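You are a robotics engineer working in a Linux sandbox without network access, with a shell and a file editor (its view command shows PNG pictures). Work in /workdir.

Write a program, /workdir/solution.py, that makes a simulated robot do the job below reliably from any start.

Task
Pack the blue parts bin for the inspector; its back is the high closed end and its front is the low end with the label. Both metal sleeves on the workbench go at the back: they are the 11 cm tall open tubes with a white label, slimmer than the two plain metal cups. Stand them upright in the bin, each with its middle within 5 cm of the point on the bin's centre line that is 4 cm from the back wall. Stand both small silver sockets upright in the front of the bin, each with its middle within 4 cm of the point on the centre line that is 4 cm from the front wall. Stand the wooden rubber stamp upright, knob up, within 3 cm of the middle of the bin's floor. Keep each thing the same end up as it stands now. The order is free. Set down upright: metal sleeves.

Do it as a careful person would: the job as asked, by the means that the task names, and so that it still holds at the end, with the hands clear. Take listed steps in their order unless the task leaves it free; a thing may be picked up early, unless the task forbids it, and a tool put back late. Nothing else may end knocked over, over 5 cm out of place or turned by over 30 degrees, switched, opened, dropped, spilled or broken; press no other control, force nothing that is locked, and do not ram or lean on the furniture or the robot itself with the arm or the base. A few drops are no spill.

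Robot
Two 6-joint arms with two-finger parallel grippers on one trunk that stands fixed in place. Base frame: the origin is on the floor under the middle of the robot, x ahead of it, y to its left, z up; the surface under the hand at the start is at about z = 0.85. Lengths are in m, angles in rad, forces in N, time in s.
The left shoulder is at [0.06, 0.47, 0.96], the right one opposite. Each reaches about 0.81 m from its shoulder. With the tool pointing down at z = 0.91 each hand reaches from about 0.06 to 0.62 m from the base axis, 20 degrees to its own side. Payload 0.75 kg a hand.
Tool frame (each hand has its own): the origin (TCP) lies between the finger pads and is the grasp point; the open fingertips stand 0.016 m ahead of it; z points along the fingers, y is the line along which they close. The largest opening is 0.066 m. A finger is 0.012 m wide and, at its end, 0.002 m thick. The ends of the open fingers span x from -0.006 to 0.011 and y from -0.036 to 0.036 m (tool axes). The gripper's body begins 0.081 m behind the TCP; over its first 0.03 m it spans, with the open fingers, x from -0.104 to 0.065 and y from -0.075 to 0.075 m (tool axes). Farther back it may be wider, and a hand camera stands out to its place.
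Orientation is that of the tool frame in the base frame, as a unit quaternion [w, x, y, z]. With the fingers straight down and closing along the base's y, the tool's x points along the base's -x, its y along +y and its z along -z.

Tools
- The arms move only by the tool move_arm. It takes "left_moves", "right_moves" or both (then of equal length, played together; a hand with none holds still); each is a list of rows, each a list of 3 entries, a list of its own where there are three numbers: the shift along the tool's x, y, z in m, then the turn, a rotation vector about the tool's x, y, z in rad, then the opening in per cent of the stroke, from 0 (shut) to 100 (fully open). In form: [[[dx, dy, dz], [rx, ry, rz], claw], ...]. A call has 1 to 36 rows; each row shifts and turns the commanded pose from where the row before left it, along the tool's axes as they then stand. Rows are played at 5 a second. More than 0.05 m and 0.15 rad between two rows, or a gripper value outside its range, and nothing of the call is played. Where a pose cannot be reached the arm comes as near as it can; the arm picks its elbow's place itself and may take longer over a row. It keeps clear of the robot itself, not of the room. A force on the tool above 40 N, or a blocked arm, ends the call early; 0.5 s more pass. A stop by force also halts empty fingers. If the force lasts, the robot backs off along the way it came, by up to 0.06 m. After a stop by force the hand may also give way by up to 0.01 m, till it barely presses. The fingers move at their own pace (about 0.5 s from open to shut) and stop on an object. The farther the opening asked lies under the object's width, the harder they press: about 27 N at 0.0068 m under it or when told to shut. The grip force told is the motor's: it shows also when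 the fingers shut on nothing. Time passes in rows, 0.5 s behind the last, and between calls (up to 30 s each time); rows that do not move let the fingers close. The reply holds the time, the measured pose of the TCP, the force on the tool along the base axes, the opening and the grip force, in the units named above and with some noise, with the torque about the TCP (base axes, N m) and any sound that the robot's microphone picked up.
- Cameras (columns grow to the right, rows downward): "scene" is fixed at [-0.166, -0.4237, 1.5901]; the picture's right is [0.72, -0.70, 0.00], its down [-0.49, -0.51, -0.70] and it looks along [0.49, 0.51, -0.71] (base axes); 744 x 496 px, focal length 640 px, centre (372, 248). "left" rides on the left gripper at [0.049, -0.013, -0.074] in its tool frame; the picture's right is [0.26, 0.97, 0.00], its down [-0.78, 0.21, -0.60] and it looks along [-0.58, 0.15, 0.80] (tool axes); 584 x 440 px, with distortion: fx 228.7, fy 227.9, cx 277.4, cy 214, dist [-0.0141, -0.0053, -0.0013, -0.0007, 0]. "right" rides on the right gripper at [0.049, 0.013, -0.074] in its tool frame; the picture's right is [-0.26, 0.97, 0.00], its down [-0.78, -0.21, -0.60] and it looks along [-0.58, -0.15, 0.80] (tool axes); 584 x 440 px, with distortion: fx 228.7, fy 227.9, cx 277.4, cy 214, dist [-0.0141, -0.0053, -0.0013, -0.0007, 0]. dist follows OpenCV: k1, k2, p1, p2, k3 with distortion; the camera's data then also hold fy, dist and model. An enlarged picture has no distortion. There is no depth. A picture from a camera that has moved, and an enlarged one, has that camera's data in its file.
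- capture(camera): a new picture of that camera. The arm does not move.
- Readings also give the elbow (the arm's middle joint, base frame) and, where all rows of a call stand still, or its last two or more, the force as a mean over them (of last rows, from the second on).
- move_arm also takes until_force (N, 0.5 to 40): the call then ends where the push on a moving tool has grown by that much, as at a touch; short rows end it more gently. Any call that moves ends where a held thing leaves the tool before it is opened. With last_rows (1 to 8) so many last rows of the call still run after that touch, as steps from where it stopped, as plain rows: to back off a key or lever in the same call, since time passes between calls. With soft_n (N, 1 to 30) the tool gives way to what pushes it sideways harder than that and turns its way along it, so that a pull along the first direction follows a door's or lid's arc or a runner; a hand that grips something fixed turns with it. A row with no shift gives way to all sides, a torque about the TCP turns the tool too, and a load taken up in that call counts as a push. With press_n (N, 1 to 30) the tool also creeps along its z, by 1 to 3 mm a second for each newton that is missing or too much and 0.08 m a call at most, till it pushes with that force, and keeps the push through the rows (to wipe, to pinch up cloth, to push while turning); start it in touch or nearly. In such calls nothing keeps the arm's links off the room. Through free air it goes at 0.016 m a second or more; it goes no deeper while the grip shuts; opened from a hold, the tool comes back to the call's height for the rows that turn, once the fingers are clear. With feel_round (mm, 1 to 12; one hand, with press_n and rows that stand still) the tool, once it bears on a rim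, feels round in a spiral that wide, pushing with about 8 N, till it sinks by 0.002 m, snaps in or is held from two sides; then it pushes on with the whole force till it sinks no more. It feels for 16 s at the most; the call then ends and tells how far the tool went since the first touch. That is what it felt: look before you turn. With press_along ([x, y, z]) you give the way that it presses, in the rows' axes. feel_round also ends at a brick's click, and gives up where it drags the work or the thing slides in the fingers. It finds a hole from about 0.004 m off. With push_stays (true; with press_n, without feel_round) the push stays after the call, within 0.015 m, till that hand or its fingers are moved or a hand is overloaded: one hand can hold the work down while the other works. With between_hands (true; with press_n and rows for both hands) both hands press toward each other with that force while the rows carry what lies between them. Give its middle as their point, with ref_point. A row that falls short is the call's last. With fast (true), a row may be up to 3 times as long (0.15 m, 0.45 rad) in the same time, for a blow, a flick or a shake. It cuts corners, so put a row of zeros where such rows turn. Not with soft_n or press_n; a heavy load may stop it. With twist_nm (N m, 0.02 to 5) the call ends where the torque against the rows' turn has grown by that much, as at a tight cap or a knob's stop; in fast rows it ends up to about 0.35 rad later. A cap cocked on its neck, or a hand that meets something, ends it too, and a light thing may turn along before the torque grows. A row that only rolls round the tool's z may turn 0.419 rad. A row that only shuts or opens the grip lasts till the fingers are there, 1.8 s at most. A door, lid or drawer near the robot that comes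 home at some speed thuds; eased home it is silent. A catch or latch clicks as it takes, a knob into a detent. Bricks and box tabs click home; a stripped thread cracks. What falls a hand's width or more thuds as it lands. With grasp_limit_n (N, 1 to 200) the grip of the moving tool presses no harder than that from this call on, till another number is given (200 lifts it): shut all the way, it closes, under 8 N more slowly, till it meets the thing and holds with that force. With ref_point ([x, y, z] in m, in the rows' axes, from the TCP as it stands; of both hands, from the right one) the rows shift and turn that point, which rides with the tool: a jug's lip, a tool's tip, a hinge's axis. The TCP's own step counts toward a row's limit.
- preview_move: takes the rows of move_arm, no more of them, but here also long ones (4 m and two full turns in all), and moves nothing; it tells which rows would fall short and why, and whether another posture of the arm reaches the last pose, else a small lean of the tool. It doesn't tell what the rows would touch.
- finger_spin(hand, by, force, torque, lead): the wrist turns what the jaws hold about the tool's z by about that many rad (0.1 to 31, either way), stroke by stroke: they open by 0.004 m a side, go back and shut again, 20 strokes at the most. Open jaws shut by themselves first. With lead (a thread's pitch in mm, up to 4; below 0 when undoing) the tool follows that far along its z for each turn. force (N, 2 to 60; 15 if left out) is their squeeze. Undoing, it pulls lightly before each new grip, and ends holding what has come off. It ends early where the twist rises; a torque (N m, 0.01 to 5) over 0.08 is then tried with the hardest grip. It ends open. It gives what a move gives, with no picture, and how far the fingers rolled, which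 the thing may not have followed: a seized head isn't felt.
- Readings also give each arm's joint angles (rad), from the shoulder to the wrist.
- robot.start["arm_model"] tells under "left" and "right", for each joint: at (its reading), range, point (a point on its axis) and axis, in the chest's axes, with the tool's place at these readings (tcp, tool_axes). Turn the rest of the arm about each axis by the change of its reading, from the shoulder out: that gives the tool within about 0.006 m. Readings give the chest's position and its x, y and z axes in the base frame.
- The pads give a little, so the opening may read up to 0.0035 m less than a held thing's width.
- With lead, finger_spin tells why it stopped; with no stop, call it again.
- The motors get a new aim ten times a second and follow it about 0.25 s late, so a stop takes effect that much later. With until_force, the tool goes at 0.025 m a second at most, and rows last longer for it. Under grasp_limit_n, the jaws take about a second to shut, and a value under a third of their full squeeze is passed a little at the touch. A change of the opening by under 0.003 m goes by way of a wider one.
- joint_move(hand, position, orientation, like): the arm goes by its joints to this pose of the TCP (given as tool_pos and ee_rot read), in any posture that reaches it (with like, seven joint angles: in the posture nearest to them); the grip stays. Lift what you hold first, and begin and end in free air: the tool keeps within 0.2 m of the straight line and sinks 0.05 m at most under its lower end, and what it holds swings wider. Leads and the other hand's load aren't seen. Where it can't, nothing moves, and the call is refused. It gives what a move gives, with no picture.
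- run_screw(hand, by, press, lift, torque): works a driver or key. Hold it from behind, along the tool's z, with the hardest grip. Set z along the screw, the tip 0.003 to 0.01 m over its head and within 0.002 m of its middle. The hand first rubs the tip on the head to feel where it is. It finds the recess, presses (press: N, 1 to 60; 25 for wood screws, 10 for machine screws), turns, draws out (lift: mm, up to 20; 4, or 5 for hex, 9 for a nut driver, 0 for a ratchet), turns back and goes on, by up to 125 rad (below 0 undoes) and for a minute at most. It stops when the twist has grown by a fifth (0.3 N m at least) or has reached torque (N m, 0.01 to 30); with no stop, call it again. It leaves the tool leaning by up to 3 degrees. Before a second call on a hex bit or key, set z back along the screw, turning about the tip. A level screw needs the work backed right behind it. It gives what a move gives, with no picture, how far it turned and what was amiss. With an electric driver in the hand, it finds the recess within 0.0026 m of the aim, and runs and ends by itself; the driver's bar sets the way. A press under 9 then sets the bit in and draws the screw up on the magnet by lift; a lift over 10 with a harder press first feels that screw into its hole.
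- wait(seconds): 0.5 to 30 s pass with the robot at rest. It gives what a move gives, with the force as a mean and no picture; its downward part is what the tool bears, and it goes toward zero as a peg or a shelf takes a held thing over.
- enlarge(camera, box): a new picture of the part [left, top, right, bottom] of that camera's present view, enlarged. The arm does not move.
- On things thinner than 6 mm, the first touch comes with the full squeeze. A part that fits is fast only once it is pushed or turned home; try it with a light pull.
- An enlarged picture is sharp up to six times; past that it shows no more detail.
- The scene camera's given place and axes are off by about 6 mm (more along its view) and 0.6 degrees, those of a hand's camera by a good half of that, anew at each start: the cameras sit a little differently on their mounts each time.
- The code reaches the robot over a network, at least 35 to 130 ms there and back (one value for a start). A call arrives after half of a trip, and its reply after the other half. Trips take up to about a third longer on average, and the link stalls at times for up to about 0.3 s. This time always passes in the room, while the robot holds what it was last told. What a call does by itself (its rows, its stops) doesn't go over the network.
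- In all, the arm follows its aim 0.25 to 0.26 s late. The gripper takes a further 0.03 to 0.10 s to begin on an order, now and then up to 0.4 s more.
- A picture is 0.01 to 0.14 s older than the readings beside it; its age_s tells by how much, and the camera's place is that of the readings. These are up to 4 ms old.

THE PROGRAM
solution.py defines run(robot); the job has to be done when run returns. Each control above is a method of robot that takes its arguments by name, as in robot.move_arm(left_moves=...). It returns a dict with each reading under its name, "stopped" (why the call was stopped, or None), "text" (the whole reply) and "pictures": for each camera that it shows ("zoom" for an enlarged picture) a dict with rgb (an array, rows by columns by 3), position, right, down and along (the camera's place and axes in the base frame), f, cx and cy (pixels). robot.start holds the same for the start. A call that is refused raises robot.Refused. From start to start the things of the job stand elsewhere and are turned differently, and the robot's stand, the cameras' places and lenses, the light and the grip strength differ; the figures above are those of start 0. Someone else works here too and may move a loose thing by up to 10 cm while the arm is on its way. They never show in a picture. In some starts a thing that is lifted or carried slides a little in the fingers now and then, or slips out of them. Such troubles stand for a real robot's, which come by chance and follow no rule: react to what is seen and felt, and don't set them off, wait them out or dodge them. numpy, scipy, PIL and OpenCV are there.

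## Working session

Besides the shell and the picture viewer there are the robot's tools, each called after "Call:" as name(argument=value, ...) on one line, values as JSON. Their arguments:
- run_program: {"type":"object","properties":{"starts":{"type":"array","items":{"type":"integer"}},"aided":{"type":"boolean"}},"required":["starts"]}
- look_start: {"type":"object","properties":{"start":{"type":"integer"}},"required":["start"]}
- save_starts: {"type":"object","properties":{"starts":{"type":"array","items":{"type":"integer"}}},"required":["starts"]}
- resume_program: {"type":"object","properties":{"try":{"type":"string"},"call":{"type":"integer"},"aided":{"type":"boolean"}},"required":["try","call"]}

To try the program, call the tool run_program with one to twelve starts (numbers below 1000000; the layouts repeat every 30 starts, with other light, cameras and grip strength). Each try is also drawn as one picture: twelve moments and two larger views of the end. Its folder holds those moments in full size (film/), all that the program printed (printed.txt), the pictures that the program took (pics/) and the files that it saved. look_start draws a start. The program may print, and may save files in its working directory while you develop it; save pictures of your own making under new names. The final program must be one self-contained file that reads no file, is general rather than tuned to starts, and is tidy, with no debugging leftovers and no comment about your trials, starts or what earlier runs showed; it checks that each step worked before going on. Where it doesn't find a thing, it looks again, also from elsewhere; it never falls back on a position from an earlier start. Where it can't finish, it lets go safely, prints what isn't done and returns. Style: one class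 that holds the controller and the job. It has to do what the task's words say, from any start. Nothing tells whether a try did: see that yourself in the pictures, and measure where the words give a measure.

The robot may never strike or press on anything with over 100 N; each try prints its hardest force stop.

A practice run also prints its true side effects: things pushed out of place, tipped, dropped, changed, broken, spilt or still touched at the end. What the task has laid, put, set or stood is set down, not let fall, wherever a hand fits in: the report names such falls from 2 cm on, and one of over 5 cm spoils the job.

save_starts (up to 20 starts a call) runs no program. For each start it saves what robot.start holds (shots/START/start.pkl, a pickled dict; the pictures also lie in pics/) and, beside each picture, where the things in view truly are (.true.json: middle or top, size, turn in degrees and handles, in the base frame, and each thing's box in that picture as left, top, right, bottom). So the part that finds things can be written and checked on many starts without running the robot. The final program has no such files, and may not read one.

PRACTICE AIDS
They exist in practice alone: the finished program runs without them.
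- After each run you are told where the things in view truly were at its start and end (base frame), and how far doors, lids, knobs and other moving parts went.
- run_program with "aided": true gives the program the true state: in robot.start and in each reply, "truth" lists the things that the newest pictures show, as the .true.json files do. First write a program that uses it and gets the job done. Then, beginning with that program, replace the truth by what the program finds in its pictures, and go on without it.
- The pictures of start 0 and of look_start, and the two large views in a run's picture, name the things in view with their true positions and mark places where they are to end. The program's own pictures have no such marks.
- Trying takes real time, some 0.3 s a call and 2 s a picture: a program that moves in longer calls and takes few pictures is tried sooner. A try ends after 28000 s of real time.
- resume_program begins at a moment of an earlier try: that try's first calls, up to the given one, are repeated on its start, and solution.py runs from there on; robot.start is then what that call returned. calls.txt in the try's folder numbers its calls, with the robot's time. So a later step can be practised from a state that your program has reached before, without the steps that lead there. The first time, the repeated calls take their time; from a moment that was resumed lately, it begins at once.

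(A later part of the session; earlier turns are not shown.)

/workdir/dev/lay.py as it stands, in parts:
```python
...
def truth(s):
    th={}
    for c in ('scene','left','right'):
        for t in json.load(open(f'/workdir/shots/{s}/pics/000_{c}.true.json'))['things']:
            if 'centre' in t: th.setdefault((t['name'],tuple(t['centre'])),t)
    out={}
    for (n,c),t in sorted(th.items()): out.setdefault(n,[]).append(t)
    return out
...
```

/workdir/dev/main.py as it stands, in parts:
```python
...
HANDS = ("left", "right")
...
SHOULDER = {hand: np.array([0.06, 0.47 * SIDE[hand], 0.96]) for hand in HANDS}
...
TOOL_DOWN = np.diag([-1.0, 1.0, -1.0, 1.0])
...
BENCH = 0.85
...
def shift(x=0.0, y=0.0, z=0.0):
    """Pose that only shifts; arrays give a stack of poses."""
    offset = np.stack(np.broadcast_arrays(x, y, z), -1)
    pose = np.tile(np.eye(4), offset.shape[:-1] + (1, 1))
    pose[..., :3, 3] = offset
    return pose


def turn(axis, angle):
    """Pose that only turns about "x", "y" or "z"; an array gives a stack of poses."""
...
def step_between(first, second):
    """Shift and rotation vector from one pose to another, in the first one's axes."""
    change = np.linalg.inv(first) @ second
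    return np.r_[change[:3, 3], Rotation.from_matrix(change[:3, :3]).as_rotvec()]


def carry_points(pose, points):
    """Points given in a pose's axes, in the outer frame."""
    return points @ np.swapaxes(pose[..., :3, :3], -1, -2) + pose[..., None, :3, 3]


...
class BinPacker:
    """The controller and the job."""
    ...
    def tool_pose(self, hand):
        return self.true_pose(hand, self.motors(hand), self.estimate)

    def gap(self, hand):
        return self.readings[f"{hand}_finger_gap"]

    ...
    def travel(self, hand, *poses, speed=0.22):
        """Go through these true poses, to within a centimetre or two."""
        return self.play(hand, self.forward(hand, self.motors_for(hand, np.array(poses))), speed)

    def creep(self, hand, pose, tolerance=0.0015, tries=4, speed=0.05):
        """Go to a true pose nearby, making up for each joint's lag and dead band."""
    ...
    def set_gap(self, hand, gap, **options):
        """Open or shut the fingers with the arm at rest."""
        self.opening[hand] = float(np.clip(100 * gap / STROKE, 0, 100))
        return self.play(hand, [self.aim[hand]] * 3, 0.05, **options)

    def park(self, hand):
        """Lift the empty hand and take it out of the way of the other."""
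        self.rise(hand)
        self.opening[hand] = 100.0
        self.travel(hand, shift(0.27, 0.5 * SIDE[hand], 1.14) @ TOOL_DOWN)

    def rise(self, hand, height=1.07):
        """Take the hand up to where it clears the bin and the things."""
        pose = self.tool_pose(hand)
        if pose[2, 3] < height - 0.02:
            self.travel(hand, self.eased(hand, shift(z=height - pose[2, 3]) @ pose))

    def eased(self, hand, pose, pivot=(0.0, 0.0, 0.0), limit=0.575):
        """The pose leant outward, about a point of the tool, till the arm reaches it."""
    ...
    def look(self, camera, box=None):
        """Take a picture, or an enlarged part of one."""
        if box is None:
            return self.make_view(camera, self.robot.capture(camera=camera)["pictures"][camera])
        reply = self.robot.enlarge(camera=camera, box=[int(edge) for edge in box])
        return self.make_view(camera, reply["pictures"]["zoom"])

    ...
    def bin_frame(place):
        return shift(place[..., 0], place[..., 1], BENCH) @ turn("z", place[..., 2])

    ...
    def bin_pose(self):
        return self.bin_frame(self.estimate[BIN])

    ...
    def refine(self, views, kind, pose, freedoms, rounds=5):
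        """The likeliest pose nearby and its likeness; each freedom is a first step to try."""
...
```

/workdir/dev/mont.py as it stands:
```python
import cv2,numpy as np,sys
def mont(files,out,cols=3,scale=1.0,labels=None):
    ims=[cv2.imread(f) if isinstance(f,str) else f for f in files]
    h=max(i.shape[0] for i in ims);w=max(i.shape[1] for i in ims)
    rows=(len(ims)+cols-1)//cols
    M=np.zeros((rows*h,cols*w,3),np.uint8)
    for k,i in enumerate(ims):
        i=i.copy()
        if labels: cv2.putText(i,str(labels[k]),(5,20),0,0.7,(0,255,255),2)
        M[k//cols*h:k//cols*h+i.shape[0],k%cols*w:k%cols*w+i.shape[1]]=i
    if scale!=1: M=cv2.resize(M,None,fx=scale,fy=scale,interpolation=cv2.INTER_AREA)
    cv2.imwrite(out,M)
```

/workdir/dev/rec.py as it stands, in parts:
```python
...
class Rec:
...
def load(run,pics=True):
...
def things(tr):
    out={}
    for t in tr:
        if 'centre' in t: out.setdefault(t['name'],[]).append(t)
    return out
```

View /workdir/dev/a.jpg

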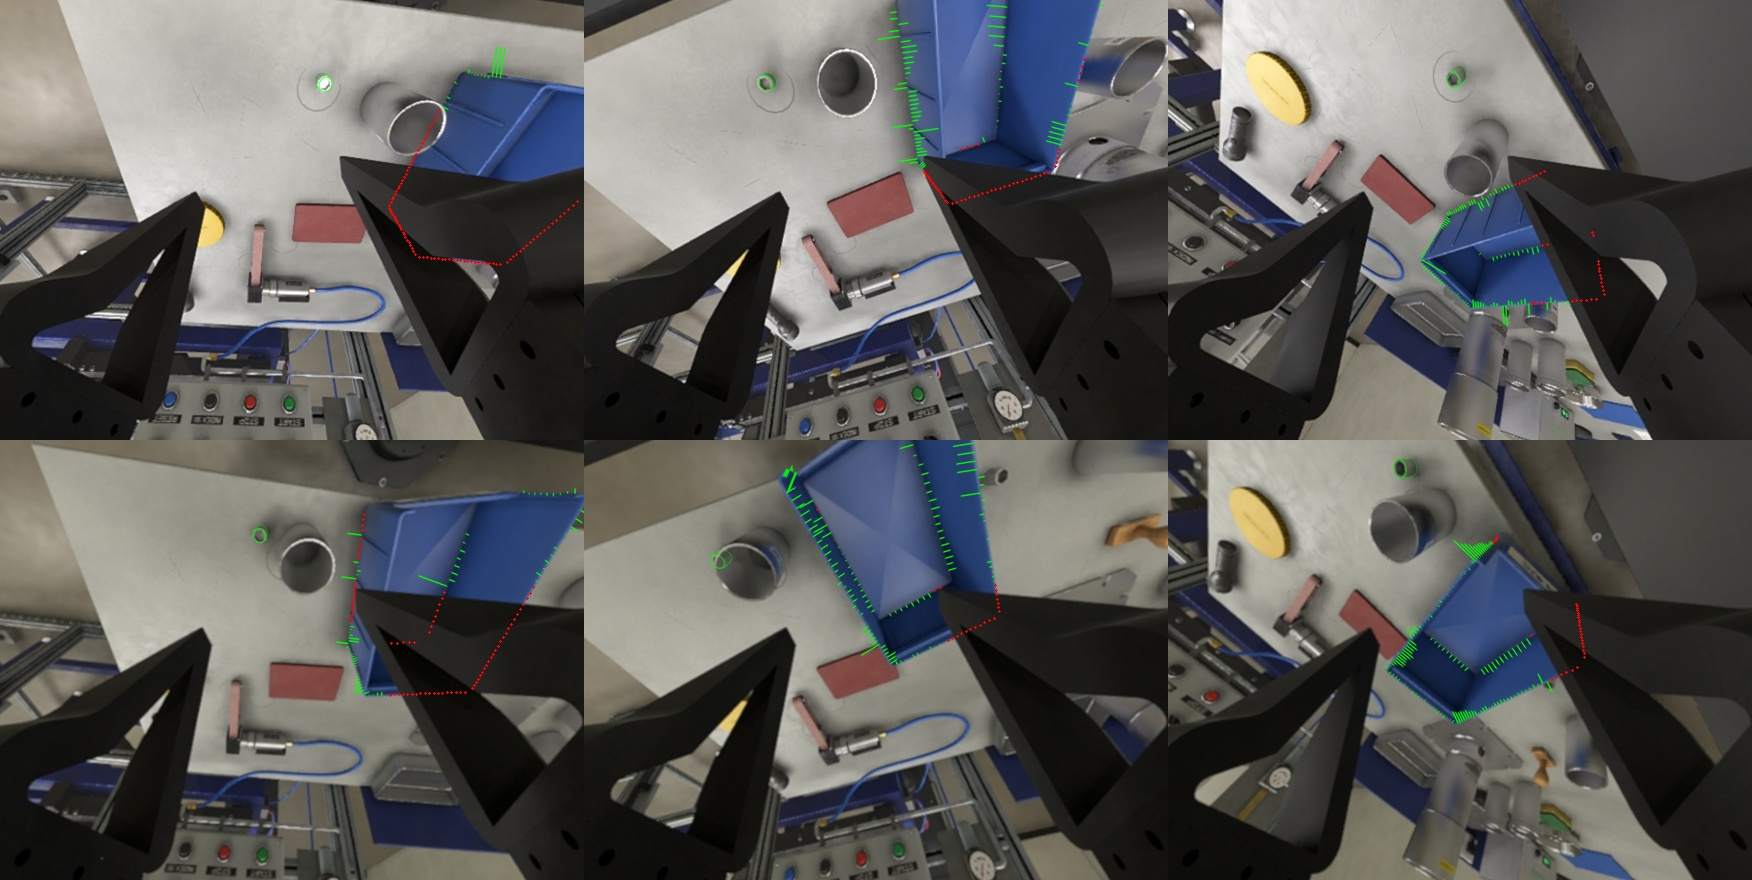

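```bash
cd /workdir && cat > dev/phys.py <<'E'
import os,sys,pickle; os.environ['OMP_NUM_THREADS']='1'
from main import *
from rec import Rec,things
np.set_printoptions(suppress=True,linewidth=220,precision=1)
NAME={'socket':'socket','sleeve':'metal sleeve','stamp':'rubber stamp'}
def run(robot):
    s=int(os.getcwd().split('start')[-1]); R=Rec(robot); b=BinPacker(R)
    b.estimate,b.doubt,_=pickle.load(open(f'/workdir/runs/007_start{s}/cal.pkl','rb'))
    from lay import truth
    T=truth(s%30); B=T['parts bin'][0]; G=b.bin_pose@np.linalg.inv(b.bin_frame(np.r_[B['centre'][:2],np.radians(B['yaw']+90)]))
    for h in HANDS: b.park(h)
    def tell(tag,h,kind,goal=None,pic=False):
        if pic: b.look(h)
        t=b.tool_pose(h); c=things(R.last.get('truth',[])).get(NAME[kind],[]); o=''
        if c:
            c=min(c,key=lambda c:np.linalg.norm(c['centre']-t[:3,3])); p=carry_points(G,np.array([c['centre']]))[0]; o='rel %s z %.0f tilt %s yaw %s'%((p-t[:3,3])@t[:3,:3]*1e3,(c['foot_top_z'][0]-.85)*1e3,c.get('tilt'),c.get('yaw'))
        print('  %-7s'%tag,'' if goal is None else 'err %s %.1f'%((t-goal)[:3,3]*1e3,np.degrees(np.linalg.norm(step_between(t,goal)[3:]))),'gap %.1f'%(b.gap(h)*1e3),b.readings[h+'_finger_force'],b.readings[h+'_wrist_force'],o)
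    def trial(h,kind,c,side,pitch):
        print(h,kind,side,pitch); P=G@shift(c[0],c[1],BENCH); d=P[:3,3]-SHOULDER[h]; yaw=np.arctan2(d[1],d[0])
        if kind=='stamp': P=P@turn('z',np.pi/2); yaw-=np.pi/2
        hg,pz={'socket':(.02,.01),'sleeve':(.098,.006),'stamp':(.062,.006)}[kind]
        g=shift(z=hg)@turn('z',yaw)@TOOL_DOWN@turn('y',np.radians(pitch))@shift(-.0035,side*.0278,-pz); op=.026 if side else .066
        b.opening[h]=100.;b.rise(h); b.travel(h,b.eased(h,shift(z=1.07-(P@g)[2,3])@P@g),shift(z=.055)@P@g); v=b.look(h)
        P2,l=b.refine([v],kind,P,np.eye(6)[:3]*[[.002],[.002],[.001]]); print('  seen',(P2-P)[:3,3]*1e3,round(l,2))
        if l<.4: return
        P,l=b.refine([v],kind,P,np.eye(6)[:2]*.002); b.opening[h]=100*op/.066
        for z,n in((.035,3),(.015,1),(0,1),(0,2)): goal=shift(z=z)@P@g; b.creep(h,goal,tries=n); tell('z%.0f'%(z*1e3),h,kind,goal)
        b.set_gap(h,0); tell('shut',h,kind,goal); g=np.linalg.inv(P)@b.tool_pose(h)
        b.travel(h,shift(z=.04)@goal,b.eased(h,shift(z=.16)@goal),speed=.12); tell('lifted',h,kind,pic=True)
        b.travel(h,b.eased(h,shift(z=.16)@goal@turn('z',.6)),b.eased(h,shift(z=.16)@goal),shift(z=.04)@goal,speed=.15)
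        for z,n in((.025,3),(.01,1),(0,1),(-.003,1)): goal=shift(z=z)@P@g; b.creep(h,goal,tries=n); tell('z%.0f'%(z*1e3),h,kind,goal,pic=z in(.01,-.003))
        b.set_gap(h,op); tell('open',h,kind,goal); b.creep(h,shift(z=.03)@goal,tries=1); tell('up',h,kind,shift(z=.03)@goal,pic=True); b.rise(h)
    R_=lambda n:min(T[n],key=lambda t:t['centre'][1])['centre']
    for p in (0,-20): trial('right','socket',R_('socket'),0,p)
    for side,p in((0,0),(0,-30),(1,0),(1,-30)): trial('right','sleeve',R_('metal sleeve'),side,p)
    b.park('right')
    for p in (0,-20): trial('left','stamp',T['rubber stamp'][0]['centre'],0,p)
E
cat > solution.py <<'E'
import sys; sys.path.insert(0,'/workdir/dev')
from phys import run
E
```

```text
(no output)
```

Call:
run_program(starts=[33,34,48,51], aided=true)

```text
start 33: the program ran to its end; ended at 200 s after 181 calls; force stops 0; side effects: none; picture: runs/008_start33/film.png
truly, at the start (base frame, m): socket middle [0.326, 0.043, 0.864], turned 97.0 degrees; parts bin top [0.42, -0.1, 0.854], turned -90.0 degrees; socket middle [0.327, -0.393, 0.864], turned 121.0 degrees; rubber stamp middle [0.298, 0.122, 0.889], turned -90.0 degrees; metal sleeve middle [0.417, 0.025, 0.905], turned 94.0 degrees; metal sleeve middle [0.493, -0.31, 0.905], turned -3.0 degrees; parts bin middle [0.42, -0.1, 0.912], turned -90.0 degrees; scouring pad middle [0.595, -0.255, 0.855]; filter housing middle [0.655, 0.165, 0.995], turned -86.0 degrees
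truly, at the end (base frame, m): socket middle [0.326, 0.043, 0.864], turned 97.0 degrees; parts bin top [0.42, -0.1, 0.854], turned -90.0 degrees; socket middle [0.328, -0.395, 0.864], turned 136.0 degrees; rubber stamp middle [0.298, 0.119, 0.889], turned -90.0 degrees; metal sleeve middle [0.417, 0.025, 0.905], turned 94.0 degrees; metal sleeve middle [0.497, -0.307, 0.905], turned -1.0 degrees; parts bin middle [0.42, -0.1, 0.912], turned -90.0 degrees; filter housing middle [0.655, 0.165, 0.995], turned -86.0 degrees; dust cap middle [0.62, -0.53, 0.858], turned -90.0 degrees
truly, parts that move: sander trigger turns from 0 (shut) to 6 (open) degrees: -0 at the start, -0 to -0 on the way, -0 at the end
0 tilt 0 yaw -90.0
  z15     err [ 0.9  0.2 -0.4] 0.4 gap 65.8 0.1 [0.5, -3.5, 6.4] rel [ 3.2 -0.9 43.6] z 0 tilt 0 yaw -90.0
  z0      err [-0.5  0.1  0. ] 0.6 gap 65.8 0.0 [2.2, -3.8, 5.8] rel [ 2.8  0.7 29. ] z 0 tilt 0 yaw -90.0
  z0      err [-0.5  0.1  0. ] 0.6 gap 65.8 0.0 [2.2, -3.8, 5.8] rel [ 2.8  0.7 29. ] z 0 tilt 0 yaw -90.0
  shut    err [-0.8  0.1 -1.1] 0.9 gap 29.2 33.0 [4.1, -7.1, 9.9] rel [ 2.4 -0.4 27.9] z 0 tilt 1 yaw -90.0
  lifted   gap 29.2 33.3 [-3.5, 4.0, -10.2] rel [ 2.  -0.2 27.7] z 150 tilt 1 yaw -91.0
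  z25     err [ 0.  -0.5  0.9] 0.4 gap 29.2 33.1 [2.9, -2.4, 6.3] rel [ 2.  -0.7 27.8] z 26 tilt 1 yaw -90.0
  z10     err [-0.2 -0.4  0.1] 0.5 gap 29.2 32.9 [2.8, -3.6, 5.9] rel [ 2.5 -0.1 28. ] z 10 tilt 0 yaw -90.0
  z0      err [-0.3 -0.   0.2] 0.3 gap 29.2 33.0 [2.4, -4.5, 9.6] rel [ 2.3 -0.1 28.1] z 0 tilt 1 yaw -90.0
  z-3     err [-0.1 -0.2  3. ] 0.3 gap 29.2 33.6 [1.6, -2.9, 12.2] rel [ 2.6 -0.2 27.9] z 0 tilt 0 yaw -90.0
  open    err [0.4 0.1 3.4] 0.5 gap 65.7 0.0 [-1.8, 4.3, -1.5] rel [ 2.8 -0.9 28.3] z 0 tilt 0 yaw -90.0
  up      err [-0.8  0.  -8.8] 1.4 gap 65.7 0.0 [-1.0, 1.7, -9.5] rel [ 0.9  0.3 46.1] z 0 tilt 0 yaw -90.0
left stamp 0 -20
  seen [-1.9  0.7  2.4] 0.59
  z35     err [ 0.8 -1.2  2.5] 0.6 gap 65.7 0.1 [-7.6, 12.2, -2.9] rel [24.4 -0.6 62.7] z 0 tilt 0 yaw -90.0
  z15     err [-0.4 -1.  -0.2] 0.4 gap 65.7 0.1 [2.5, -1.4, 7.1] rel [16.   0.4 41.7] z 0 tilt 0 yaw -90.0
  z0      err [0.7 0.3 0.2] 0.4 gap 65.7 0.0 [0.9, -3.9, 6.8] rel [10.4 -0.9 28.2] z 0 tilt 0 yaw -90.0
  z0      err [0.7 0.3 0.2] 0.4 gap 65.7 0.0 [0.9, -3.9, 6.8] rel [10.4 -0.9 28.2] z 0 tilt 0 yaw -90.0
  shut    err [ 0.2  0.6 -0.8] 0.5 gap 29.9 33.6 [-2.7, 2.5, 3.8] rel [ 9.6 -0.7 27.4] z 0 tilt 0 yaw -90.0
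  lifted   gap 29.9 32.9 [1.0, 0.6, -9.4] rel [ 8.6 -0.9 27.5] z 147 tilt 1 yaw -90.0
  z25     err [ 1.7 -3.7  3. ] 1.3 gap 29.9 33.6 [-6.5, 10.9, -2.4] rel [ 9.  -0.  27.6] z 27 tilt 1 yaw -91.0
  z10     err [-0.1  1.   0.3] 0.5 gap 29.9 32.3 [1.8, -3.0, 6.2] rel [ 9.7 -0.4 27.7] z 10 tilt 1 yaw -89.0
  z0      err [ 0.4 -0.3  0.2] 0.2 gap 29.9 32.6 [3.6, -2.1, 7.0] rel [ 9.5  0.  27.7] z 0 tilt 0 yaw -90.0
  z-3     err [ 1.2 -1.7  2.9] 0.7 gap 29.9 32.9 [5.7, -5.9, 13.5] rel [ 9.8 -1.  27.2] z 0 tilt 0 yaw -90.0
  open    err [ 2.  -1.3  3. ] 0.7 gap 65.6 0.1 [0.8, 2.8, -0.2] rel [ 9.9 -1.9 27.3] z 0 tilt 0 yaw -90.0
  up      err [-1.6  1.1 -7.3] 1.3 gap 65.6 0.1 [0.5, 1.1, -11.1] rel [11.5 -0.2 47.6] z 0 tilt 0 yaw -90.0

start 34: the program ran to its end; ended at 164 s after 143 calls; force stops 0; side effects: sleeve tipped; sleeve was dropped, not set down; metal sleeve was let fall 15 cm into its place; picture: runs/008_start34/film.png
truly, at the start (base frame, m): socket middle [0.264, -0.001, 0.864], turned -12.0 degrees; parts bin top [0.37, -0.1, 0.854], turned -90.0 degrees; socket middle [0.284, -0.315, 0.864], turned -127.0 degrees; rubber stamp middle [0.365, 0.315, 0.889], turned -90.0 degrees; metal sleeve middle [0.388, 0.065, 0.905], turned 88.0 degrees; metal sleeve middle [0.434, -0.32, 0.905], turned 83.0 degrees; parts bin middle [0.37, -0.1, 0.912], turned -90.0 degrees; filter housing middle [0.605, 0.165, 0.995], turned -86.0 degrees; scouring pad middle [0.545, -0.255, 0.855]; filter bowl middle [0.54, 0.375, 0.91], turned -90.0 degrees
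truly, at the end (base frame, m): socket middle [0.264, -0.001, 0.864], turned -12.0 degrees; parts bin top [0.37, -0.1, 0.854], turned -90.0 degrees; socket middle [0.286, -0.311, 0.864], turned -138.0 degrees; rubber stamp middle [0.368, 0.313, 0.889], turned -90.0 degrees; metal sleeve middle [0.388, 0.065, 0.905], turned 88.0 degrees; metal sleeve middle [0.558, -0.364, 0.88], turned 97.0 degrees; filter bowl middle [0.54, 0.375, 0.91], turned -90.0 degrees; filter housing middle [0.605, 0.165, 0.995], turned -86.0 degrees; filter bowl middle [0.65, 0.39, 0.91], turned -90.0 degrees; sponge middle [0.54, 0.52, 0.866]; dust cap middle [0.57, -0.53, 0.858], turned -90.0 degrees; parts bin middle [0.37, -0.1, 0.912], turned -90.0 degrees
truly, parts that move: sander trigger turns from 0 (shut) to 6 (open) degrees: -0 at the start, -0 to -0 on the way, -0 at the end
yaw -90.0
  z15     err [-0.4 -0.6 -0.2] 0.3 gap 65.8 0.0 [2.4, -1.0, 6.9] rel [ 7.1 -1.9 43.9] z 0 tilt 0 yaw -90.0
  z0      err [ 0.5 -0.4  0. ] 0.4 gap 65.8 0.1 [2.6, -1.6, 7.4] rel [ 7.9 -2.7 29. ] z 0 tilt 0 yaw -90.0
  z0      err [ 0.5 -0.4  0. ] 0.4 gap 65.8 0.1 [2.6, -1.6, 7.4] rel [ 7.9 -2.7 29. ] z 0 tilt 0 yaw -90.0
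  shut    err [ 0.5 -0.1 -0.9] 0.4 gap 29.7 33.0 [-1.1, 0.1, 6.9] rel [ 8.2 -2.1 28.1] z 0 tilt 0 yaw -90.0
  lifted   gap 29.7 33.1 [0.1, -0.9, -9.4] rel [ 7.  -2.1 27.8] z 150 tilt 1 yaw -90.0
  z25     err [1.1 0.1 0.4] 0.4 gap 29.7 33.2 [-3.7, 0.8, -9.1] rel [ 7.4 -1.8 28.5] z 25 tilt 0 yaw -90.0
  z10     err [-1.5  0.5  2.2] 0.6 gap 29.7 33.1 [2.7, -1.5, 5.8] rel [ 7.8 -2.1 28.2] z 11 tilt 1 yaw -90.0
  z0      err [ 0.2 -0.1  0.1] 0.3 gap 29.7 32.5 [2.6, -1.5, 7.7] rel [ 7.  -2.4 28.2] z 0 tilt 0 yaw -90.0
  z-3     err [ 0.7 -0.6  2.9] 0.2 gap 29.7 33.2 [6.7, -0.5, 15.9] rel [ 7.8 -2.3 28. ] z 0 tilt 0 yaw -90.0
  open    err [ 0.8 -1.   2.8] 0.2 gap 65.8 0.0 [2.6, -0.8, 0.0] rel [ 8.1 -2.  27.9] z 0 tilt 0 yaw -90.0
  up      err [ 0.8  1.3 -6.3] 0.7 gap 65.8 0.0 [-1.5, -0.7, -10.2] rel [ 6.4 -4.  48.9] z 0 tilt 0 yaw -90.0
left stamp 0 -20
  seen [ 4.1  0.3 -0.9] 0.57
  z35     err [ 0.8 -1.7  1.2] 0.6 gap 65.8 0.0 [-8.4, 5.0, -4.8] rel [27.3  0.2 60.3] z 0 tilt 0 yaw -90.0
  z15     err [-1.4 -2.1  2.5] 0.9 gap 65.8 0.0 [3.2, -0.3, 8.6] rel [19.9  1.3 43.1] z 0 tilt 0 yaw -90.0
  z0      err [-0.9 -0.7 -0.5] 0.5 gap 65.8 0.1 [2.5, -1.5, 8.1] rel [12.7 -0.5 26.6] z 0 tilt 0 yaw -90.0
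  z0      err [-0.9 -0.7 -0.5] 0.5 gap 65.8 0.1 [2.5, -1.5, 8.1] rel [12.7 -0.5 26.6] z 0 tilt 0 yaw -90.0
  shut    err [-0.6 -0.5 -1.3] 0.4 gap 29.7 33.0 [-2.2, -1.3, 6.4] rel [12.3 -1.7 25.9] z 0 tilt 0 yaw -90.0
  lifted   gap 29.7 33.1 [-0.4, -0.8, -9.7] rel [10.7 -1.9 26.5] z 154 tilt 1 yaw -91.0
  z25     err [-1.9  1.3 -3.6] 0.8 gap 29.8 32.4 [6.7, -4.6, -4.5] rel [12.  -2.1 26.5] z 21 tilt 0 yaw -91.0
  z10     err [ 0.4 -1.6  5.4] 0.9 gap 29.8 33.1 [1.7, -0.6, 6.8] rel [12.1 -1.7 26.3] z 14 tilt 1 yaw -90.0
  z0      err [-0.6 -0.4  0.3] 0.2 gap 29.8 33.4 [0.9, -2.2, 8.5] rel [12.5 -2.4 26.2] z 0 tilt 0 yaw -90.0
  z-3     err [ 1.7 -0.8  3.1] 0.6 gap 29.7 32.6 [-2.5, -1.4, 14.3] rel [12.2 -1.7 26. ] z 0 tilt 0 yaw -90.0
  open    err [ 1.8 -0.7  2.9] 0.7 gap 65.6 0.0 [4.8, -2.3, 2.9] rel [12.2 -1.7 25.7] z 0 tilt 0 yaw -90.0
  up      err [ 0.4  0.3 -5.4] 1.3 gap 65.6 0.1 [0.5, 1.6, -11.3] rel [16.6 -2.1 47.3] z 0 tilt 0 yaw -90.0

start 48: the program ran to its end; ended at 216 s after 189 calls; force stops 0; side effects: none; picture: runs/008_start48/film.png
truly, at the start (base frame, m): socket middle [0.334, 0.088, 0.864], turned -162.0 degrees; parts bin top [0.371, -0.057, 0.854], turned 74.0 degrees; socket middle [0.316, -0.302, 0.864], turned 52.0 degrees; rubber stamp middle [0.299, 0.186, 0.889], turned -90.0 degrees; metal sleeve middle [0.456, 0.098, 0.905], turned -22.0 degrees; metal sleeve middle [0.466, -0.312, 0.905], turned 108.0 degrees; parts bin middle [0.371, -0.057, 0.912], turned 74.0 degrees; filter housing middle [0.655, 0.215, 0.995], turned -86.0 degrees; scouring pad middle [0.595, -0.205, 0.855]; filter bowl middle [0.59, 0.425, 0.91], turned -90.0 degrees
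truly, at the end (base frame, m): socket middle [0.334, 0.088, 0.864], turned -162.0 degrees; parts bin top [0.371, -0.057, 0.854], turned 74.0 degrees; socket middle [0.319, -0.3, 0.864], turned 44.0 degrees; rubber stamp middle [0.299, 0.185, 0.889], turned -90.0 degrees; metal sleeve middle [0.456, 0.098, 0.905], turned -22.0 degrees; metal sleeve middle [0.471, -0.31, 0.905], turned 107.0 degrees; parts bin middle [0.371, -0.057, 0.912], turned 74.0 degrees; filter housing middle [0.655, 0.215, 0.995], turned -86.0 degrees; filter bowl middle [0.59, 0.425, 0.91], turned -90.0 degrees; dust cap middle [0.62, -0.48, 0.858], turned -90.0 degrees
truly, parts that move: sander trigger turns from 0 (shut) to 6 (open) degrees: -0 at the start, -0 to -0 on the way, -0 at the end
 0 yaw -90.0
  z15     err [1.8 0.7 2.4] 0.2 gap 66.0 0.1 [2.0, -2.8, 7.9] rel [ 2.6 -0.6 46.4] z 0 tilt 0 yaw -90.0
  z0      err [-1.6  0.1 -0.2] 0.2 gap 66.0 0.0 [2.7, -1.0, 6.4] rel [ 0.9  2.2 28.8] z 0 tilt 0 yaw -90.0
  z0      err [0.5 0.2 1.2] 0.3 gap 66.0 0.0 [-10.7, 11.5, -3.9] rel [ 2.2  0.8 30.2] z 0 tilt 0 yaw -90.0
  shut    err [ 1.5 -0.1  2.1] 0.5 gap 30.0 30.4 [-5.2, 5.1, 1.4] rel [ 3.   0.3 31.1] z 0 tilt 0 yaw -90.0
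  lifted   gap 30.0 30.7 [-0.8, 1.9, -9.2] rel [ 3.3 -0.6 30.9] z 149 tilt 2 yaw -90.0
  z25     err [-0.5  0.4 -2.4] 0.6 gap 30.0 30.4 [8.0, -10.3, 2.0] rel [ 2.7 -0.2 31.8] z 22 tilt 1 yaw -90.0
  z10     err [-0.5  0.3  3.2] 0.7 gap 30.0 30.8 [6.4, -5.9, 4.6] rel [ 2.   0.  31.3] z 13 tilt 1 yaw -90.0
  z0      err [-0.5 -0.1  5.3] 1.0 gap 30.0 31.4 [2.6, -2.0, 6.8] rel [ 3.1  0.5 31.3] z 5 tilt 1 yaw -90.0
  z-3     err [-0.6  0.2  3.1] 0.3 gap 30.0 30.9 [-3.6, 2.9, 10.6] rel [ 2.6  0.7 31.2] z 0 tilt 0 yaw -90.0
  open    err [ 0.   0.2 -0.7] 0.2 gap 65.9 0.0 [-0.4, -0.3, 5.2] rel [ 2.8  0.2 27.4] z 0 tilt 0 yaw -90.0
  up      err [ 2.1 -1.4 -1.6] 0.9 gap 65.9 0.1 [-0.8, 0.9, -10.9] rel [ 4.6 -0.5 56.6] z 0 tilt 0 yaw -90.0
left stamp 0 -20
  seen [-1.8  1.  -0.5] 0.64
  z35     err [ 0.9 -2.   0.6] 0.4 gap 65.9 0.1 [4.0, -3.0, -5.1] rel [23.7  1.1 61. ] z 0 tilt 0 yaw -90.0
  z15     err [-2.6  3.1  0.7] 0.6 gap 65.9 0.1 [0.9, -2.0, 7.0] rel [11.3  0.8 44.4] z 0 tilt 0 yaw -90.0
  z0      err [-0.6 -1.7  0.7] 0.4 gap 65.9 0.1 [1.5, -0.7, 8.2] rel [10.3  2.1 28.8] z 0 tilt 0 yaw -90.0
  z0      err [-0.3  1.4 -2.1] 0.6 gap 65.9 0.0 [6.3, -6.7, -4.3] rel [ 7.1  0.  26.9] z 0 tilt 0 yaw -90.0
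  shut    err [-1.9  1.6 -2.4] 0.9 gap 29.5 30.8 [4.2, -5.7, 0.0] rel [ 5.6 -0.3 27.1] z 0 tilt 0 yaw -90.0
  lifted   gap 29.5 31.5 [0.9, -1.8, -9.6] rel [ 5.7 -0.7 26.8] z 152 tilt 1 yaw -90.0
  z25     err [-0.5 -3.2  3.1] 0.4 gap 29.5 31.3 [-6.5, 7.0, -3.6] rel [ 5.5  0.  27.2] z 28 tilt 0 yaw -90.0
  z10     err [0.6 1.1 0.2] 0.7 gap 29.5 31.0 [0.4, -1.7, 6.6] rel [ 5.7  0.1 27.3] z 10 tilt 1 yaw -90.0
  z0      err [-0.5 -0.4  0. ] 0.1 gap 29.5 30.6 [2.4, -0.6, 7.8] rel [ 5.6  0.4 27.1] z 0 tilt 0 yaw -90.0
  z-3     err [ 0.7 -0.6  2.6] 0.4 gap 29.5 31.4 [-2.2, -1.3, 11.5] rel [ 5.8  0.4 26.6] z 0 tilt 0 yaw -90.0
  open    err [ 1.7  1.2 -0.3] 0.3 gap 65.7 0.0 [1.5, -2.3, 7.6] rel [ 4.1 -1.6 24.1] z 0 tilt 0 yaw -90.0
  up      err [-0.4 -1.9 -2.6] 0.8 gap 65.7 0.1 [-0.1, 0.2, -10.8] rel [13.6  1.9 50. ] z 0 tilt 0 yaw -90.0

start 51: the program ran to its end; ended at 203 s after 177 calls; force stops 0; side effects: none; picture: runs/008_start51/film.png
truly, at the start (base frame, m): socket middle [0.261, -0.016, 0.864], turned -55.0 degrees; parts bin top [0.331, -0.151, 0.854], turned 76.0 degrees; socket middle [0.262, -0.335, 0.864], turned -148.0 degrees; rubber stamp middle [0.28, 0.304, 0.889], turned -90.0 degrees; metal sleeve middle [0.429, -0.002, 0.905], turned 178.0 degrees; metal sleeve middle [0.433, -0.432, 0.905], turned -7.0 degrees; parts bin middle [0.331, -0.151, 0.912], turned 76.0 degrees; scouring pad middle [0.545, -0.305, 0.855]; filter housing middle [0.605, 0.115, 0.995], turned -86.0 degrees; dust cap middle [0.57, -0.58, 0.858], turned -90.0 degrees; filter bowl middle [0.54, 0.325, 0.91], turned -90.0 degrees
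truly, at the end (base frame, m): socket middle [0.261, -0.016, 0.864], turned -55.0 degrees; socket middle [0.266, -0.335, 0.864], turned -149.0 degrees; rubber stamp middle [0.281, 0.3, 0.889], turned -90.0 degrees; metal sleeve middle [0.429, -0.002, 0.905], turned 178.0 degrees; metal sleeve middle [0.459, -0.44, 0.905], turned -2.0 degrees; filter bowl middle [0.54, 0.325, 0.91], turned -90.0 degrees; sponge middle [0.54, 0.47, 0.866]; filter housing middle [0.605, 0.115, 0.995], turned -86.0 degrees; filter bowl middle [0.65, 0.34, 0.91], turned -90.0 degrees; dust cap middle [0.57, -0.58, 0.858], turned -90.0 degrees; parts bin middle [0.331, -0.151, 0.912], turned 76.0 degrees; scouring pad middle [0.545, -0.305, 0.855]
truly, parts that move: sander trigger turns from 0 (shut) to 6 (open) degrees: -0 at the start, -0 to -0 on the way, -0 at the end
 tilt 0 yaw -90.0
  z15     err [-1.8  3.  -1. ] 0.3 gap 66.0 0.2 [0.3, 0.3, 7.1] rel [-2.8  0.8 43. ] z 0 tilt 0 yaw -90.0
  z0      err [-0.4 -1.7 -0.3] 0.3 gap 66.0 0.1 [2.5, 0.5, 8.0] rel [ 1.1  3.9 28.7] z 0 tilt 0 yaw -90.0
  z0      err [-1.5  1.1 -0.7] 0.4 gap 66.0 0.2 [9.1, -5.5, -5.0] rel [-1.5  2.1 28.3] z 0 tilt 0 yaw -90.0
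  shut    err [-2.7  1.1 -0.3] 0.4 gap 29.9 26.6 [6.0, -5.4, 0.3] rel [-1.7  2.3 28.7] z 0 tilt 0 yaw -90.0
  lifted   gap 29.9 26.6 [1.0, -1.6, -9.1] rel [-1.5  1.2 28.1] z 154 tilt 1 yaw -90.0
  z25     err [-0.4  1.6 -1.7] 0.2 gap 29.9 27.3 [2.5, -3.5, 6.0] rel [-2.4  2.1 27.9] z 23 tilt 0 yaw -90.0
  z10     err [-0.   0.5  1.1] 0.2 gap 29.9 26.2 [1.4, 0.3, 7.1] rel [-2.   2.  28.8] z 11 tilt 0 yaw -90.0
  z0      err [ 0.3 -0.9 -0.4] 0.0 gap 29.9 27.3 [5.1, -3.2, 14.7] rel [-2.1  1.3 28.3] z 0 tilt 0 yaw -90.0
  z-3     err [ 0.6 -1.1  2.5] 0.3 gap 29.9 26.4 [3.1, -4.4, 18.0] rel [-2.4  1.8 28.2] z 0 tilt 0 yaw -90.0
  open    err [-0.4  0.5 -0.2] 0.1 gap 65.9 0.1 [0.8, -2.3, 7.2] rel [-3.4  0.6 25.5] z 0 tilt 0 yaw -90.0
  up      err [ 2.4 -0.4 -1.2] 0.5 gap 65.9 0.0 [1.4, -0.9, -9.4] rel [-1.3 -0.6 54.4] z 0 tilt 0 yaw -90.0
left stamp 0 -20
  seen [-4.3 -1.3 -1.3] 0.69
  z35     err [ 1.8 -1.8  2. ] 0.7 gap 65.9 0.0 [-6.9, 3.4, -4.4] rel [23.4  2.  62.6] z 0 tilt 0 yaw -90.0
  z15     err [-0.8  1.  -0.2] 0.2 gap 65.9 0.1 [-0.8, 0.6, 8.4] rel [12.   1.4 43.1] z 0 tilt 0 yaw -90.0
  z0      err [-0.4 -0.6 -0.2] 0.3 gap 65.9 0.0 [1.3, 1.4, 8.4] rel [ 8.   2.4 28.6] z 0 tilt 0 yaw -90.0
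  z0      err [-0.4 -0.6 -0.2] 0.3 gap 65.9 0.0 [1.3, 1.4, 8.4] rel [ 8.   2.4 28.6] z 0 tilt 0 yaw -90.0
  shut    err [-0.5 -0.6 -1. ] 0.1 gap 29.9 26.9 [-2.0, 2.1, 8.5] rel [ 7.6  2.4 27.9] z 0 tilt 0 yaw -90.0
  lifted   gap 29.9 26.7 [3.1, -0.5, -7.8] rel [ 6.9  2.3 27.8] z 153 tilt 1 yaw -90.0
  z25     err [-0.6 -0.4 -0.7] 0.2 gap 29.9 27.1 [1.6, 1.2, 8.0] rel [ 6.9  2.3 28.4] z 24 tilt 0 yaw -90.0
  z10     err [-0.8 -1.5  0.9] 0.2 gap 29.9 27.4 [1.4, 0.4, 8.1] rel [ 7.4  1.9 27.8] z 10 tilt 0 yaw -90.0
  z0      err [ 0.3 -0.8 -0.1] 0.3 gap 29.9 27.1 [-4.5, 1.7, 10.1] rel [ 7.5  2.1 27.8] z 0 tilt 0 yaw -90.0
  z-3     err [ 2.5 -1.8  2.8] 0.6 gap 29.9 26.5 [2.2, -4.4, 18.0] rel [ 8.1  2.1 27.5] z 0 tilt 0 yaw -90.0
  open    err [ 0.6  0.4 -0.6] 0.3 gap 65.8 0.1 [1.3, -0.1, 7.1] rel [ 4.   1.4 25.4] z 0 tilt 0 yaw -90.0
  up      err [-1.6 -2.6  0.3] 0.5 gap 65.8 0.1 [2.9, 0.3, -11.0] rel [14.1  5.  54.5] z 0 tilt 0 yaw -90.0
```

```bash
cd /workdir && for s in 33 34 48 51; do echo "== $s"; sed '/^left/,$d' runs/008_start$s/printed.txt | grep -E '^right|seen|shut|lifted|z10|  up|!!' | sed -E 's/ \[[-0-9., ]*,[-0-9., ]*\]//; s/err \[[^]]*\] [0-9.]*//; s/yaw.*//; s/ +/ /g' | tr '\n' '|' | sed 's/|right/\nright/g'; echo; done; cat runs/008_start34/printed.txt | grep -B12 -A3 '!!' | cut -c1-330 | head -40
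```

```text
== 33
right socket 0 0| seen [-2.1 -0.1 2.7] 0.8| shut gap 17.6 32.7 rel [ 2.8 0.1 14.6] z 0 tilt 0 | lifted gap 17.6 33.0 rel [ 2.4 -0.1 14.7] z 153 tilt 1 | z10 gap 17.6 33.8 rel [ 3.3 -0.4 15.1] z 10 tilt 0 | up gap 66.0 0.0 rel [ 3.8 -0.8 37.9] z 0 tilt 0 
right socket 0 -20| seen [ 0.1 -0.4 -1.2] 0.81| shut gap 15.9 32.7 rel [ 4.4 -0.6 14.2] z 0 tilt 0 | lifted gap 15.9 32.7 rel [ 3.8 -0. 14.2] z 154 tilt 1 | z10 gap 15.9 32.5 rel [ 4.3 0.2 14.6] z 12 tilt 0 | up gap 65.7 0.0 rel [13.2 -2. 37.4] z 0 tilt 0 
right sleeve 0 0| seen [-0.1 -2.3 -1.8] 0.84| shut gap 58.0 33.2 rel [ 3.6 0.4 49. ] z 0 tilt 0 | lifted gap 58.0 33.4 rel [ 3. 0.2 49.4] z 158 tilt 2 | z10 gap 58.0 32.9 rel [ 3.2 0.9 48.7] z 15 tilt 1 | up gap 66.1 0.1 rel [ 4.1 0.8 72.3] z 0 tilt 0 
right sleeve 0 -30| seen [ 0. -1.5 1.5] 0.86| shut gap 58.2 33.0 rel [24.8 0.4 43.1] z 0 tilt 0 | lifted gap 58.2 33.2 rel [23.4 -0.6 43.3] z 141 tilt 2 | z10 gap 58.2 32.9 rel [24.7 0.2 43.6] z 12 tilt 1 | up gap 66.2 0.1 rel [32.5 3.9 63.8] z 0 tilt 0 
right sleeve 1 0| seen [ 2.2 0.1 -1.1] 0.74| shut gap 2.7 32.5 rel [ 2.1 -28. 47.7] z 0 tilt 1 | lifted gap 2.7 32.5 rel [ 1.6 -29.1 48.1] z 159 tilt 3 | z10 gap 2.7 33.1 rel [ 1.9 -28. 48.1] z 15 tilt 2 | up gap 25.7 0.0 rel [ 2.9 -29.4 71.5] z 0 tilt 0 
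right sleeve 1 -30| seen [ 1.8 -0.2 1.5] 0.82| shut gap 5.0 33.1 rel [ 25. -26.1 42. ] z 0 tilt 2 | lifted gap 5.0 32.9 rel [ 24.3 -27.3 42.8] z 144 tilt 1 | z10 gap 5.0 33.1 rel [ 24.2 -26. 43.2] z 10 tilt 2 | up gap 25.8 0.0 rel [ 35.1 -23.2 61. ] z 0 tilt 0 |
== 34
right socket 0 0| seen [ 0. -1.6 -0.2] 0.66| shut gap 17.8 33.0 rel [ 1.7 0.7 15.5] z 0 tilt 0 | lifted gap 17.8 32.7 rel [ 1.6 0.3 14.5] z 152 tilt 1 | z10 gap 17.8 33.1 rel [ 1.3 0. 16.4] z 9 tilt 0 | up gap 65.7 0.1 rel [ 0.5 1.1 42.5] z 0 tilt 0 
right socket 0 -20| seen [-1.6 -0.1 1.9] 0.8| shut gap 17.4 33.4 rel [ 3.9 0.7 15.6] z 0 tilt 0 | lifted gap 17.4 32.7 rel [ 2.6 0.4 15.4] z 156 tilt 1 | z10 gap 17.2 33.0 rel [ 4.7 0.6 15.9] z 9 tilt 0 | up gap 66.3 0.0 rel [12.6 -1. 43.4] z 0 tilt 0 
right sleeve 0 0| seen [-0.5 -0.1 -2.6] 0.77| shut gap 59.3 33.4 rel [ 0.3 1.4 47. ] z 0 tilt 0 | lifted gap 59.3 33.7 rel [ 0.5 1.7 45.4] z 160 tilt 1 | z10 gap 59.3 33.4 rel [ 0.4 0.6 47.7] z 15 tilt 1 | up gap 65.9 0.0 rel [ 1.5 1.3 69.6] z 0 tilt 0 
right sleeve 0 -30| seen [ 0.1 0.3 -0.5] 0.74| shut gap 59.5 32.9 rel [23.3 1.4 42.3] z 0 tilt 0 | !! call 78 t 90.7 None ['heard: thud']| lifted gap 19.3 0.2 rel [ 17. -81.4 244. ] z -8 tilt 90 | !! call 80 t 91.5 stopped in row 1 (right hand): the held thing left the tool; the commanded pose is now the measured one ['stopped in row 1 (right hand): the held thing left the tool; the commanded pose is now the measured one']| z10 gap 0.1 23.5 rel [-44. -86. 125.6] z -10 tilt 90 | up gap 66.1 0.1 rel [-39.1 -82.7 135.8] z -10 tilt 90 
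right sleeve 1 0| seen [ 3.2 2.8 -0.8] -0.03
right sleeve 1 -30| seen [ 5.8 -5. 1.4] 0.16|
== 48
right socket 0 0| seen [-1.9 -0.1 -0.4] 0.62| shut gap 17.8 30.4 rel [ 2. -1.8 14.8] z 0 tilt 0 | lifted gap 17.7 31.2 rel [ 0.9 -1.6 15.1] z 151 tilt 1 | z10 gap 17.7 31.6 rel [ 1.2 -1.7 15.4] z 10 tilt 0 | up gap 65.8 0.0 rel [-0.9 0.2 35.6] z 0 tilt 0 
right socket 0 -20| seen [-1.1 0.9 0.9] 0.78| shut gap 17.2 30.5 rel [ 5.7 -1.3 15.3] z 0 tilt 0 | lifted gap 17.2 30.8 rel [ 5.6 -2.3 15. ] z 152 tilt 1 | z10 gap 17.2 31.2 rel [ 5.2 -2.4 15.1] z 14 tilt 1 | up gap 65.7 0.1 rel [10.3 -1.4 36.6] z 0 tilt 0 
right sleeve 0 0| seen [-1.7 -2.4 0.5] 0.84| shut gap 59.4 30.4 rel [ 1.2 0. 48.7] z 0 tilt 0 | lifted gap 59.4 31.1 rel [ 0.6 0.2 48.8] z 159 tilt 1 | z10 gap 59.4 31.0 rel [ 0.4 -0.2 48.6] z 17 tilt 1 | up gap 66.2 0.2 rel [ 3.4 3.8 66. ] z 0 tilt 0 
right sleeve 0 -30| seen [-2.9 0.1 1.6] 0.84| shut gap 59.1 31.6 rel [22.1 0.8 44.1] z 0 tilt 0 | lifted gap 59.1 31.0 rel [21.9 0.3 43.4] z 143 tilt 2 | z10 gap 59.1 31.1 rel [22.2 0.6 44.5] z 15 tilt 1 | up gap 66.0 0.0 rel [33.9 -0.2 61.4] z 0 tilt 0 
right sleeve 1 0| seen [ 0.2 1.5 -1.9] 0.8| shut gap 4.0 30.7 rel [ 0. -28.1 51.2] z 0 tilt 0 | lifted gap 4.0 31.0 rel [ 0.4 -27.2 50.8] z 155 tilt 0 | z10 gap 4.0 30.6 rel [ 0.2 -27.1 51.8] z 13 tilt 1 | up gap 25.7 0.0 rel [ 1.2 -28.8 72.6] z 0 tilt 0 
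right sleeve 1 -30| seen [ 0.9 2.1 -0.4] 0.83| shut gap 5.8 30.3 rel [ 22. -28.1 41.1] z 0 tilt 2 | lifted gap 5.8 30.7 rel [ 21.8 -27.4 40.7] z 147 tilt 1 | z10 gap 5.8 31.1 rel [ 21.7 -27.4 41.9] z 9 tilt 3 | up gap 25.6 0.1 rel [ 28.9 -27.3 61.7] z 0 tilt 0 |
== 51
right socket 0 0| seen [0. 0. 0.9] 0.66| shut gap 17.3 26.8 rel [ 3.7 -0.3 15.1] z 0 tilt 0 | lifted gap 17.3 26.6 rel [ 2.5 -0.4 14.6] z 154 tilt 1 | z10 gap 17.3 26.8 rel [ 3.3 -0.8 16.1] z 9 tilt 0 | up gap 65.8 0.0 rel [ 3.7 1.9 42.7] z 0 tilt 0 
right socket 0 -20| seen [ 2. -0.5 0.8] 0.81| shut gap 17.3 27.2 rel [ 7. -0.6 12.9] z 0 tilt 0 | lifted gap 17.3 26.6 rel [ 5.6 -0.8 12.6] z 156 tilt 1 | z10 gap 17.3 26.8 rel [ 6.7 -0.7 14.2] z 8 tilt 3 | up gap 66.4 0.0 rel [14. -0.8 40.1] z 0 tilt 0 
right sleeve 0 0| seen [ 1.3 2.5 -0.2] 0.84| shut gap 59.4 26.8 rel [ 4.7 -1.8 47.6] z 0 tilt 1 | lifted gap 59.4 26.4 rel [ 4.1 -1.7 46.3] z 154 tilt 1 | z10 gap 59.4 26.9 rel [ 4.2 -1.8 47.5] z 13 tilt 1 | up gap 66.0 0.1 rel [ 2.6 -1.2 73.5] z 0 tilt 0 
right sleeve 0 -30| seen [2. 1.7 2.2] 0.82| shut gap 59.5 27.3 rel [28.5 -0.9 44.1] z 0 tilt 0 | lifted gap 59.5 27.0 rel [27.5 -1.1 43.3] z 144 tilt 2 | z10 gap 59.5 26.8 rel [29. -0.7 43.7] z 9 tilt 0 | up gap 66.1 0.0 rel [41. 1.3 66.5] z 0 tilt 0 
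right sleeve 1 0| seen [ 3.5 1. -1.8] 0.79| shut gap 3.6 26.8 rel [ 4.3 -29.1 50.2] z 0 tilt 0 | lifted gap 3.6 27.9 rel [ 3.2 -29.1 49.4] z 151 tilt 2 | z10 gap 3.6 27.2 rel [ 4.6 -29.3 50. ] z 14 tilt 0 | up gap 26.5 0.0 rel [ 5.3 -27.2 74.1] z 0 tilt 0 
right sleeve 1 -30| seen [ 2.6 1.5 -0.1] 0.85| shut gap 6.1 27.1 rel [ 27.4 -28.8 40.4] z 0 tilt 1 | lifted gap 5.2 26.9 rel [ 23.8 -31. 41.1] z 145 tilt 4 | z10 gap 3.3 26.3 rel [ 14.5 -32.1 45.6] z 12 tilt 15 | up gap 26.3 0.1 rel [ 17.6 -37.2 76.1] z 0 tilt 0 |
  z10     err [ 0.4 -0.6  5.7] 0.8 gap 59.3 33.4 [3.2, 0.9, 6.0] rel [ 0.4  0.6 47.7] z 15 tilt 1 yaw 83.0
  z0      err [0.4 0.2 0.6] 0.4 gap 59.3 33.1 [3.5, 0.8, 5.4] rel [-0.1  1.  46.7] z 1 tilt 1 yaw 83.0
  z-3     err [ 0.8 -0.1  2.6] 0.5 gap 59.4 32.5 [8.5, 1.2, 14.6] rel [ 0.4  1.7 46.7] z 0 tilt 0 yaw 83.0
  open    err [ 0.1 -0.3 -0. ] 0.4 gap 65.9 0.0 [0.7, 0.1, 4.7] rel [ 0.4  1.9 44. ] z 0 tilt 0 yaw 83.0
  up      err [ 1.6  0.8 -4.4] 0.4 gap 65.9 0.0 [-1.8, 0.2, -9.9] rel [ 1.5  1.3 69.6] z 0 tilt 0 yaw 83.0
right sleeve 0 -30
  seen [ 0.1  0.3 -0.5] 0.74
  z35     err [1.7 0.5 1.2] 0.2 gap 65.9 0.0 [-0.5, 0.1, -8.1] rel [44.2  0.5 74. ] z 0 tilt 0 yaw 83.0
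  z15     err [-1.3  0.6  2.3] 0.2 gap 65.9 0.2 [2.7, -0.4, 7.1] rel [32.6 -0.5 58.8] z 0 tilt 0 yaw 83.0
  z0      err [-0.3  0.3 -0.8] 0.3 gap 65.9 0.0 [1.8, 1.0, 7.2] rel [24.3  0.1 42.7] z 0 tilt 0 yaw 83.0
  z0      err [-0.3  0.3 -0.8] 0.3 gap 65.9 0.0 [1.8, 1.0, 7.2] rel [24.3  0.1 42.7] z 0 tilt 0 yaw 83.0
  shut    err [-0.3 -0.2 -1.7] 1.0 gap 59.5 32.9 [-4.2, -2.5, 4.9] rel [23.3  1.4 42.3] z 0 tilt 0 yaw 82.0
  !! call 78 t 90.7 None ['heard: thud']
  lifted   gap 19.3 0.2 [1.2, 0.0, -6.3] rel [ 17.  -81.4 244. ] z -8 tilt 90 yaw 97.0
  !! call 80 t 91.5 stopped in row 1 (right hand): the held thing left the tool; the commanded pose is now the measured one ['stopped in row 1 (right hand): the held thing left the tool; the commanded pose is now the measured one']
  z25     err [-1.3 -1.8 -4.6] 0.7 gap 0.1 23.8 [6.4, 1.0, 5.8] rel [-43.8 -82.6 132.7] z -10 tilt 90 yaw 97.0
  z10     err [-0.5  0.8  3.4] 0.3 gap 0.1 23.5 [1.7, 0.0, 6.8] rel [-44.  -86.  125.6] z -10 tilt 90 yaw 97.0
  z0      err [ 1.1 -1.1  0.4] 0.3 gap 0.1 23.9 [2.2, 0.8, 7.4] rel [-50.8 -83.7 113.6] z -10 tilt 90 yaw 97.0
```

```bash
cd /workdir && ls runs/008_start34/pics/*.png | wc -l && python - <<'E'
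import sys,glob; sys.path.insert(0,'dev')
from mont import mont
F=lambda s:[f for f in sorted(glob.glob(f'runs/008_start{s}/pics/*.png')) if '/000' not in f]
a=F(34);b=F(51)
mont([a[0],a[1],a[10],a[11],a[15],a[16],b[16],b[21],b[31]],'dev/a.jpg',3,labels=['hover','held','hover','held','hover-30','fallen','held-30','wall','stamp'])
E
```

```text
35
```

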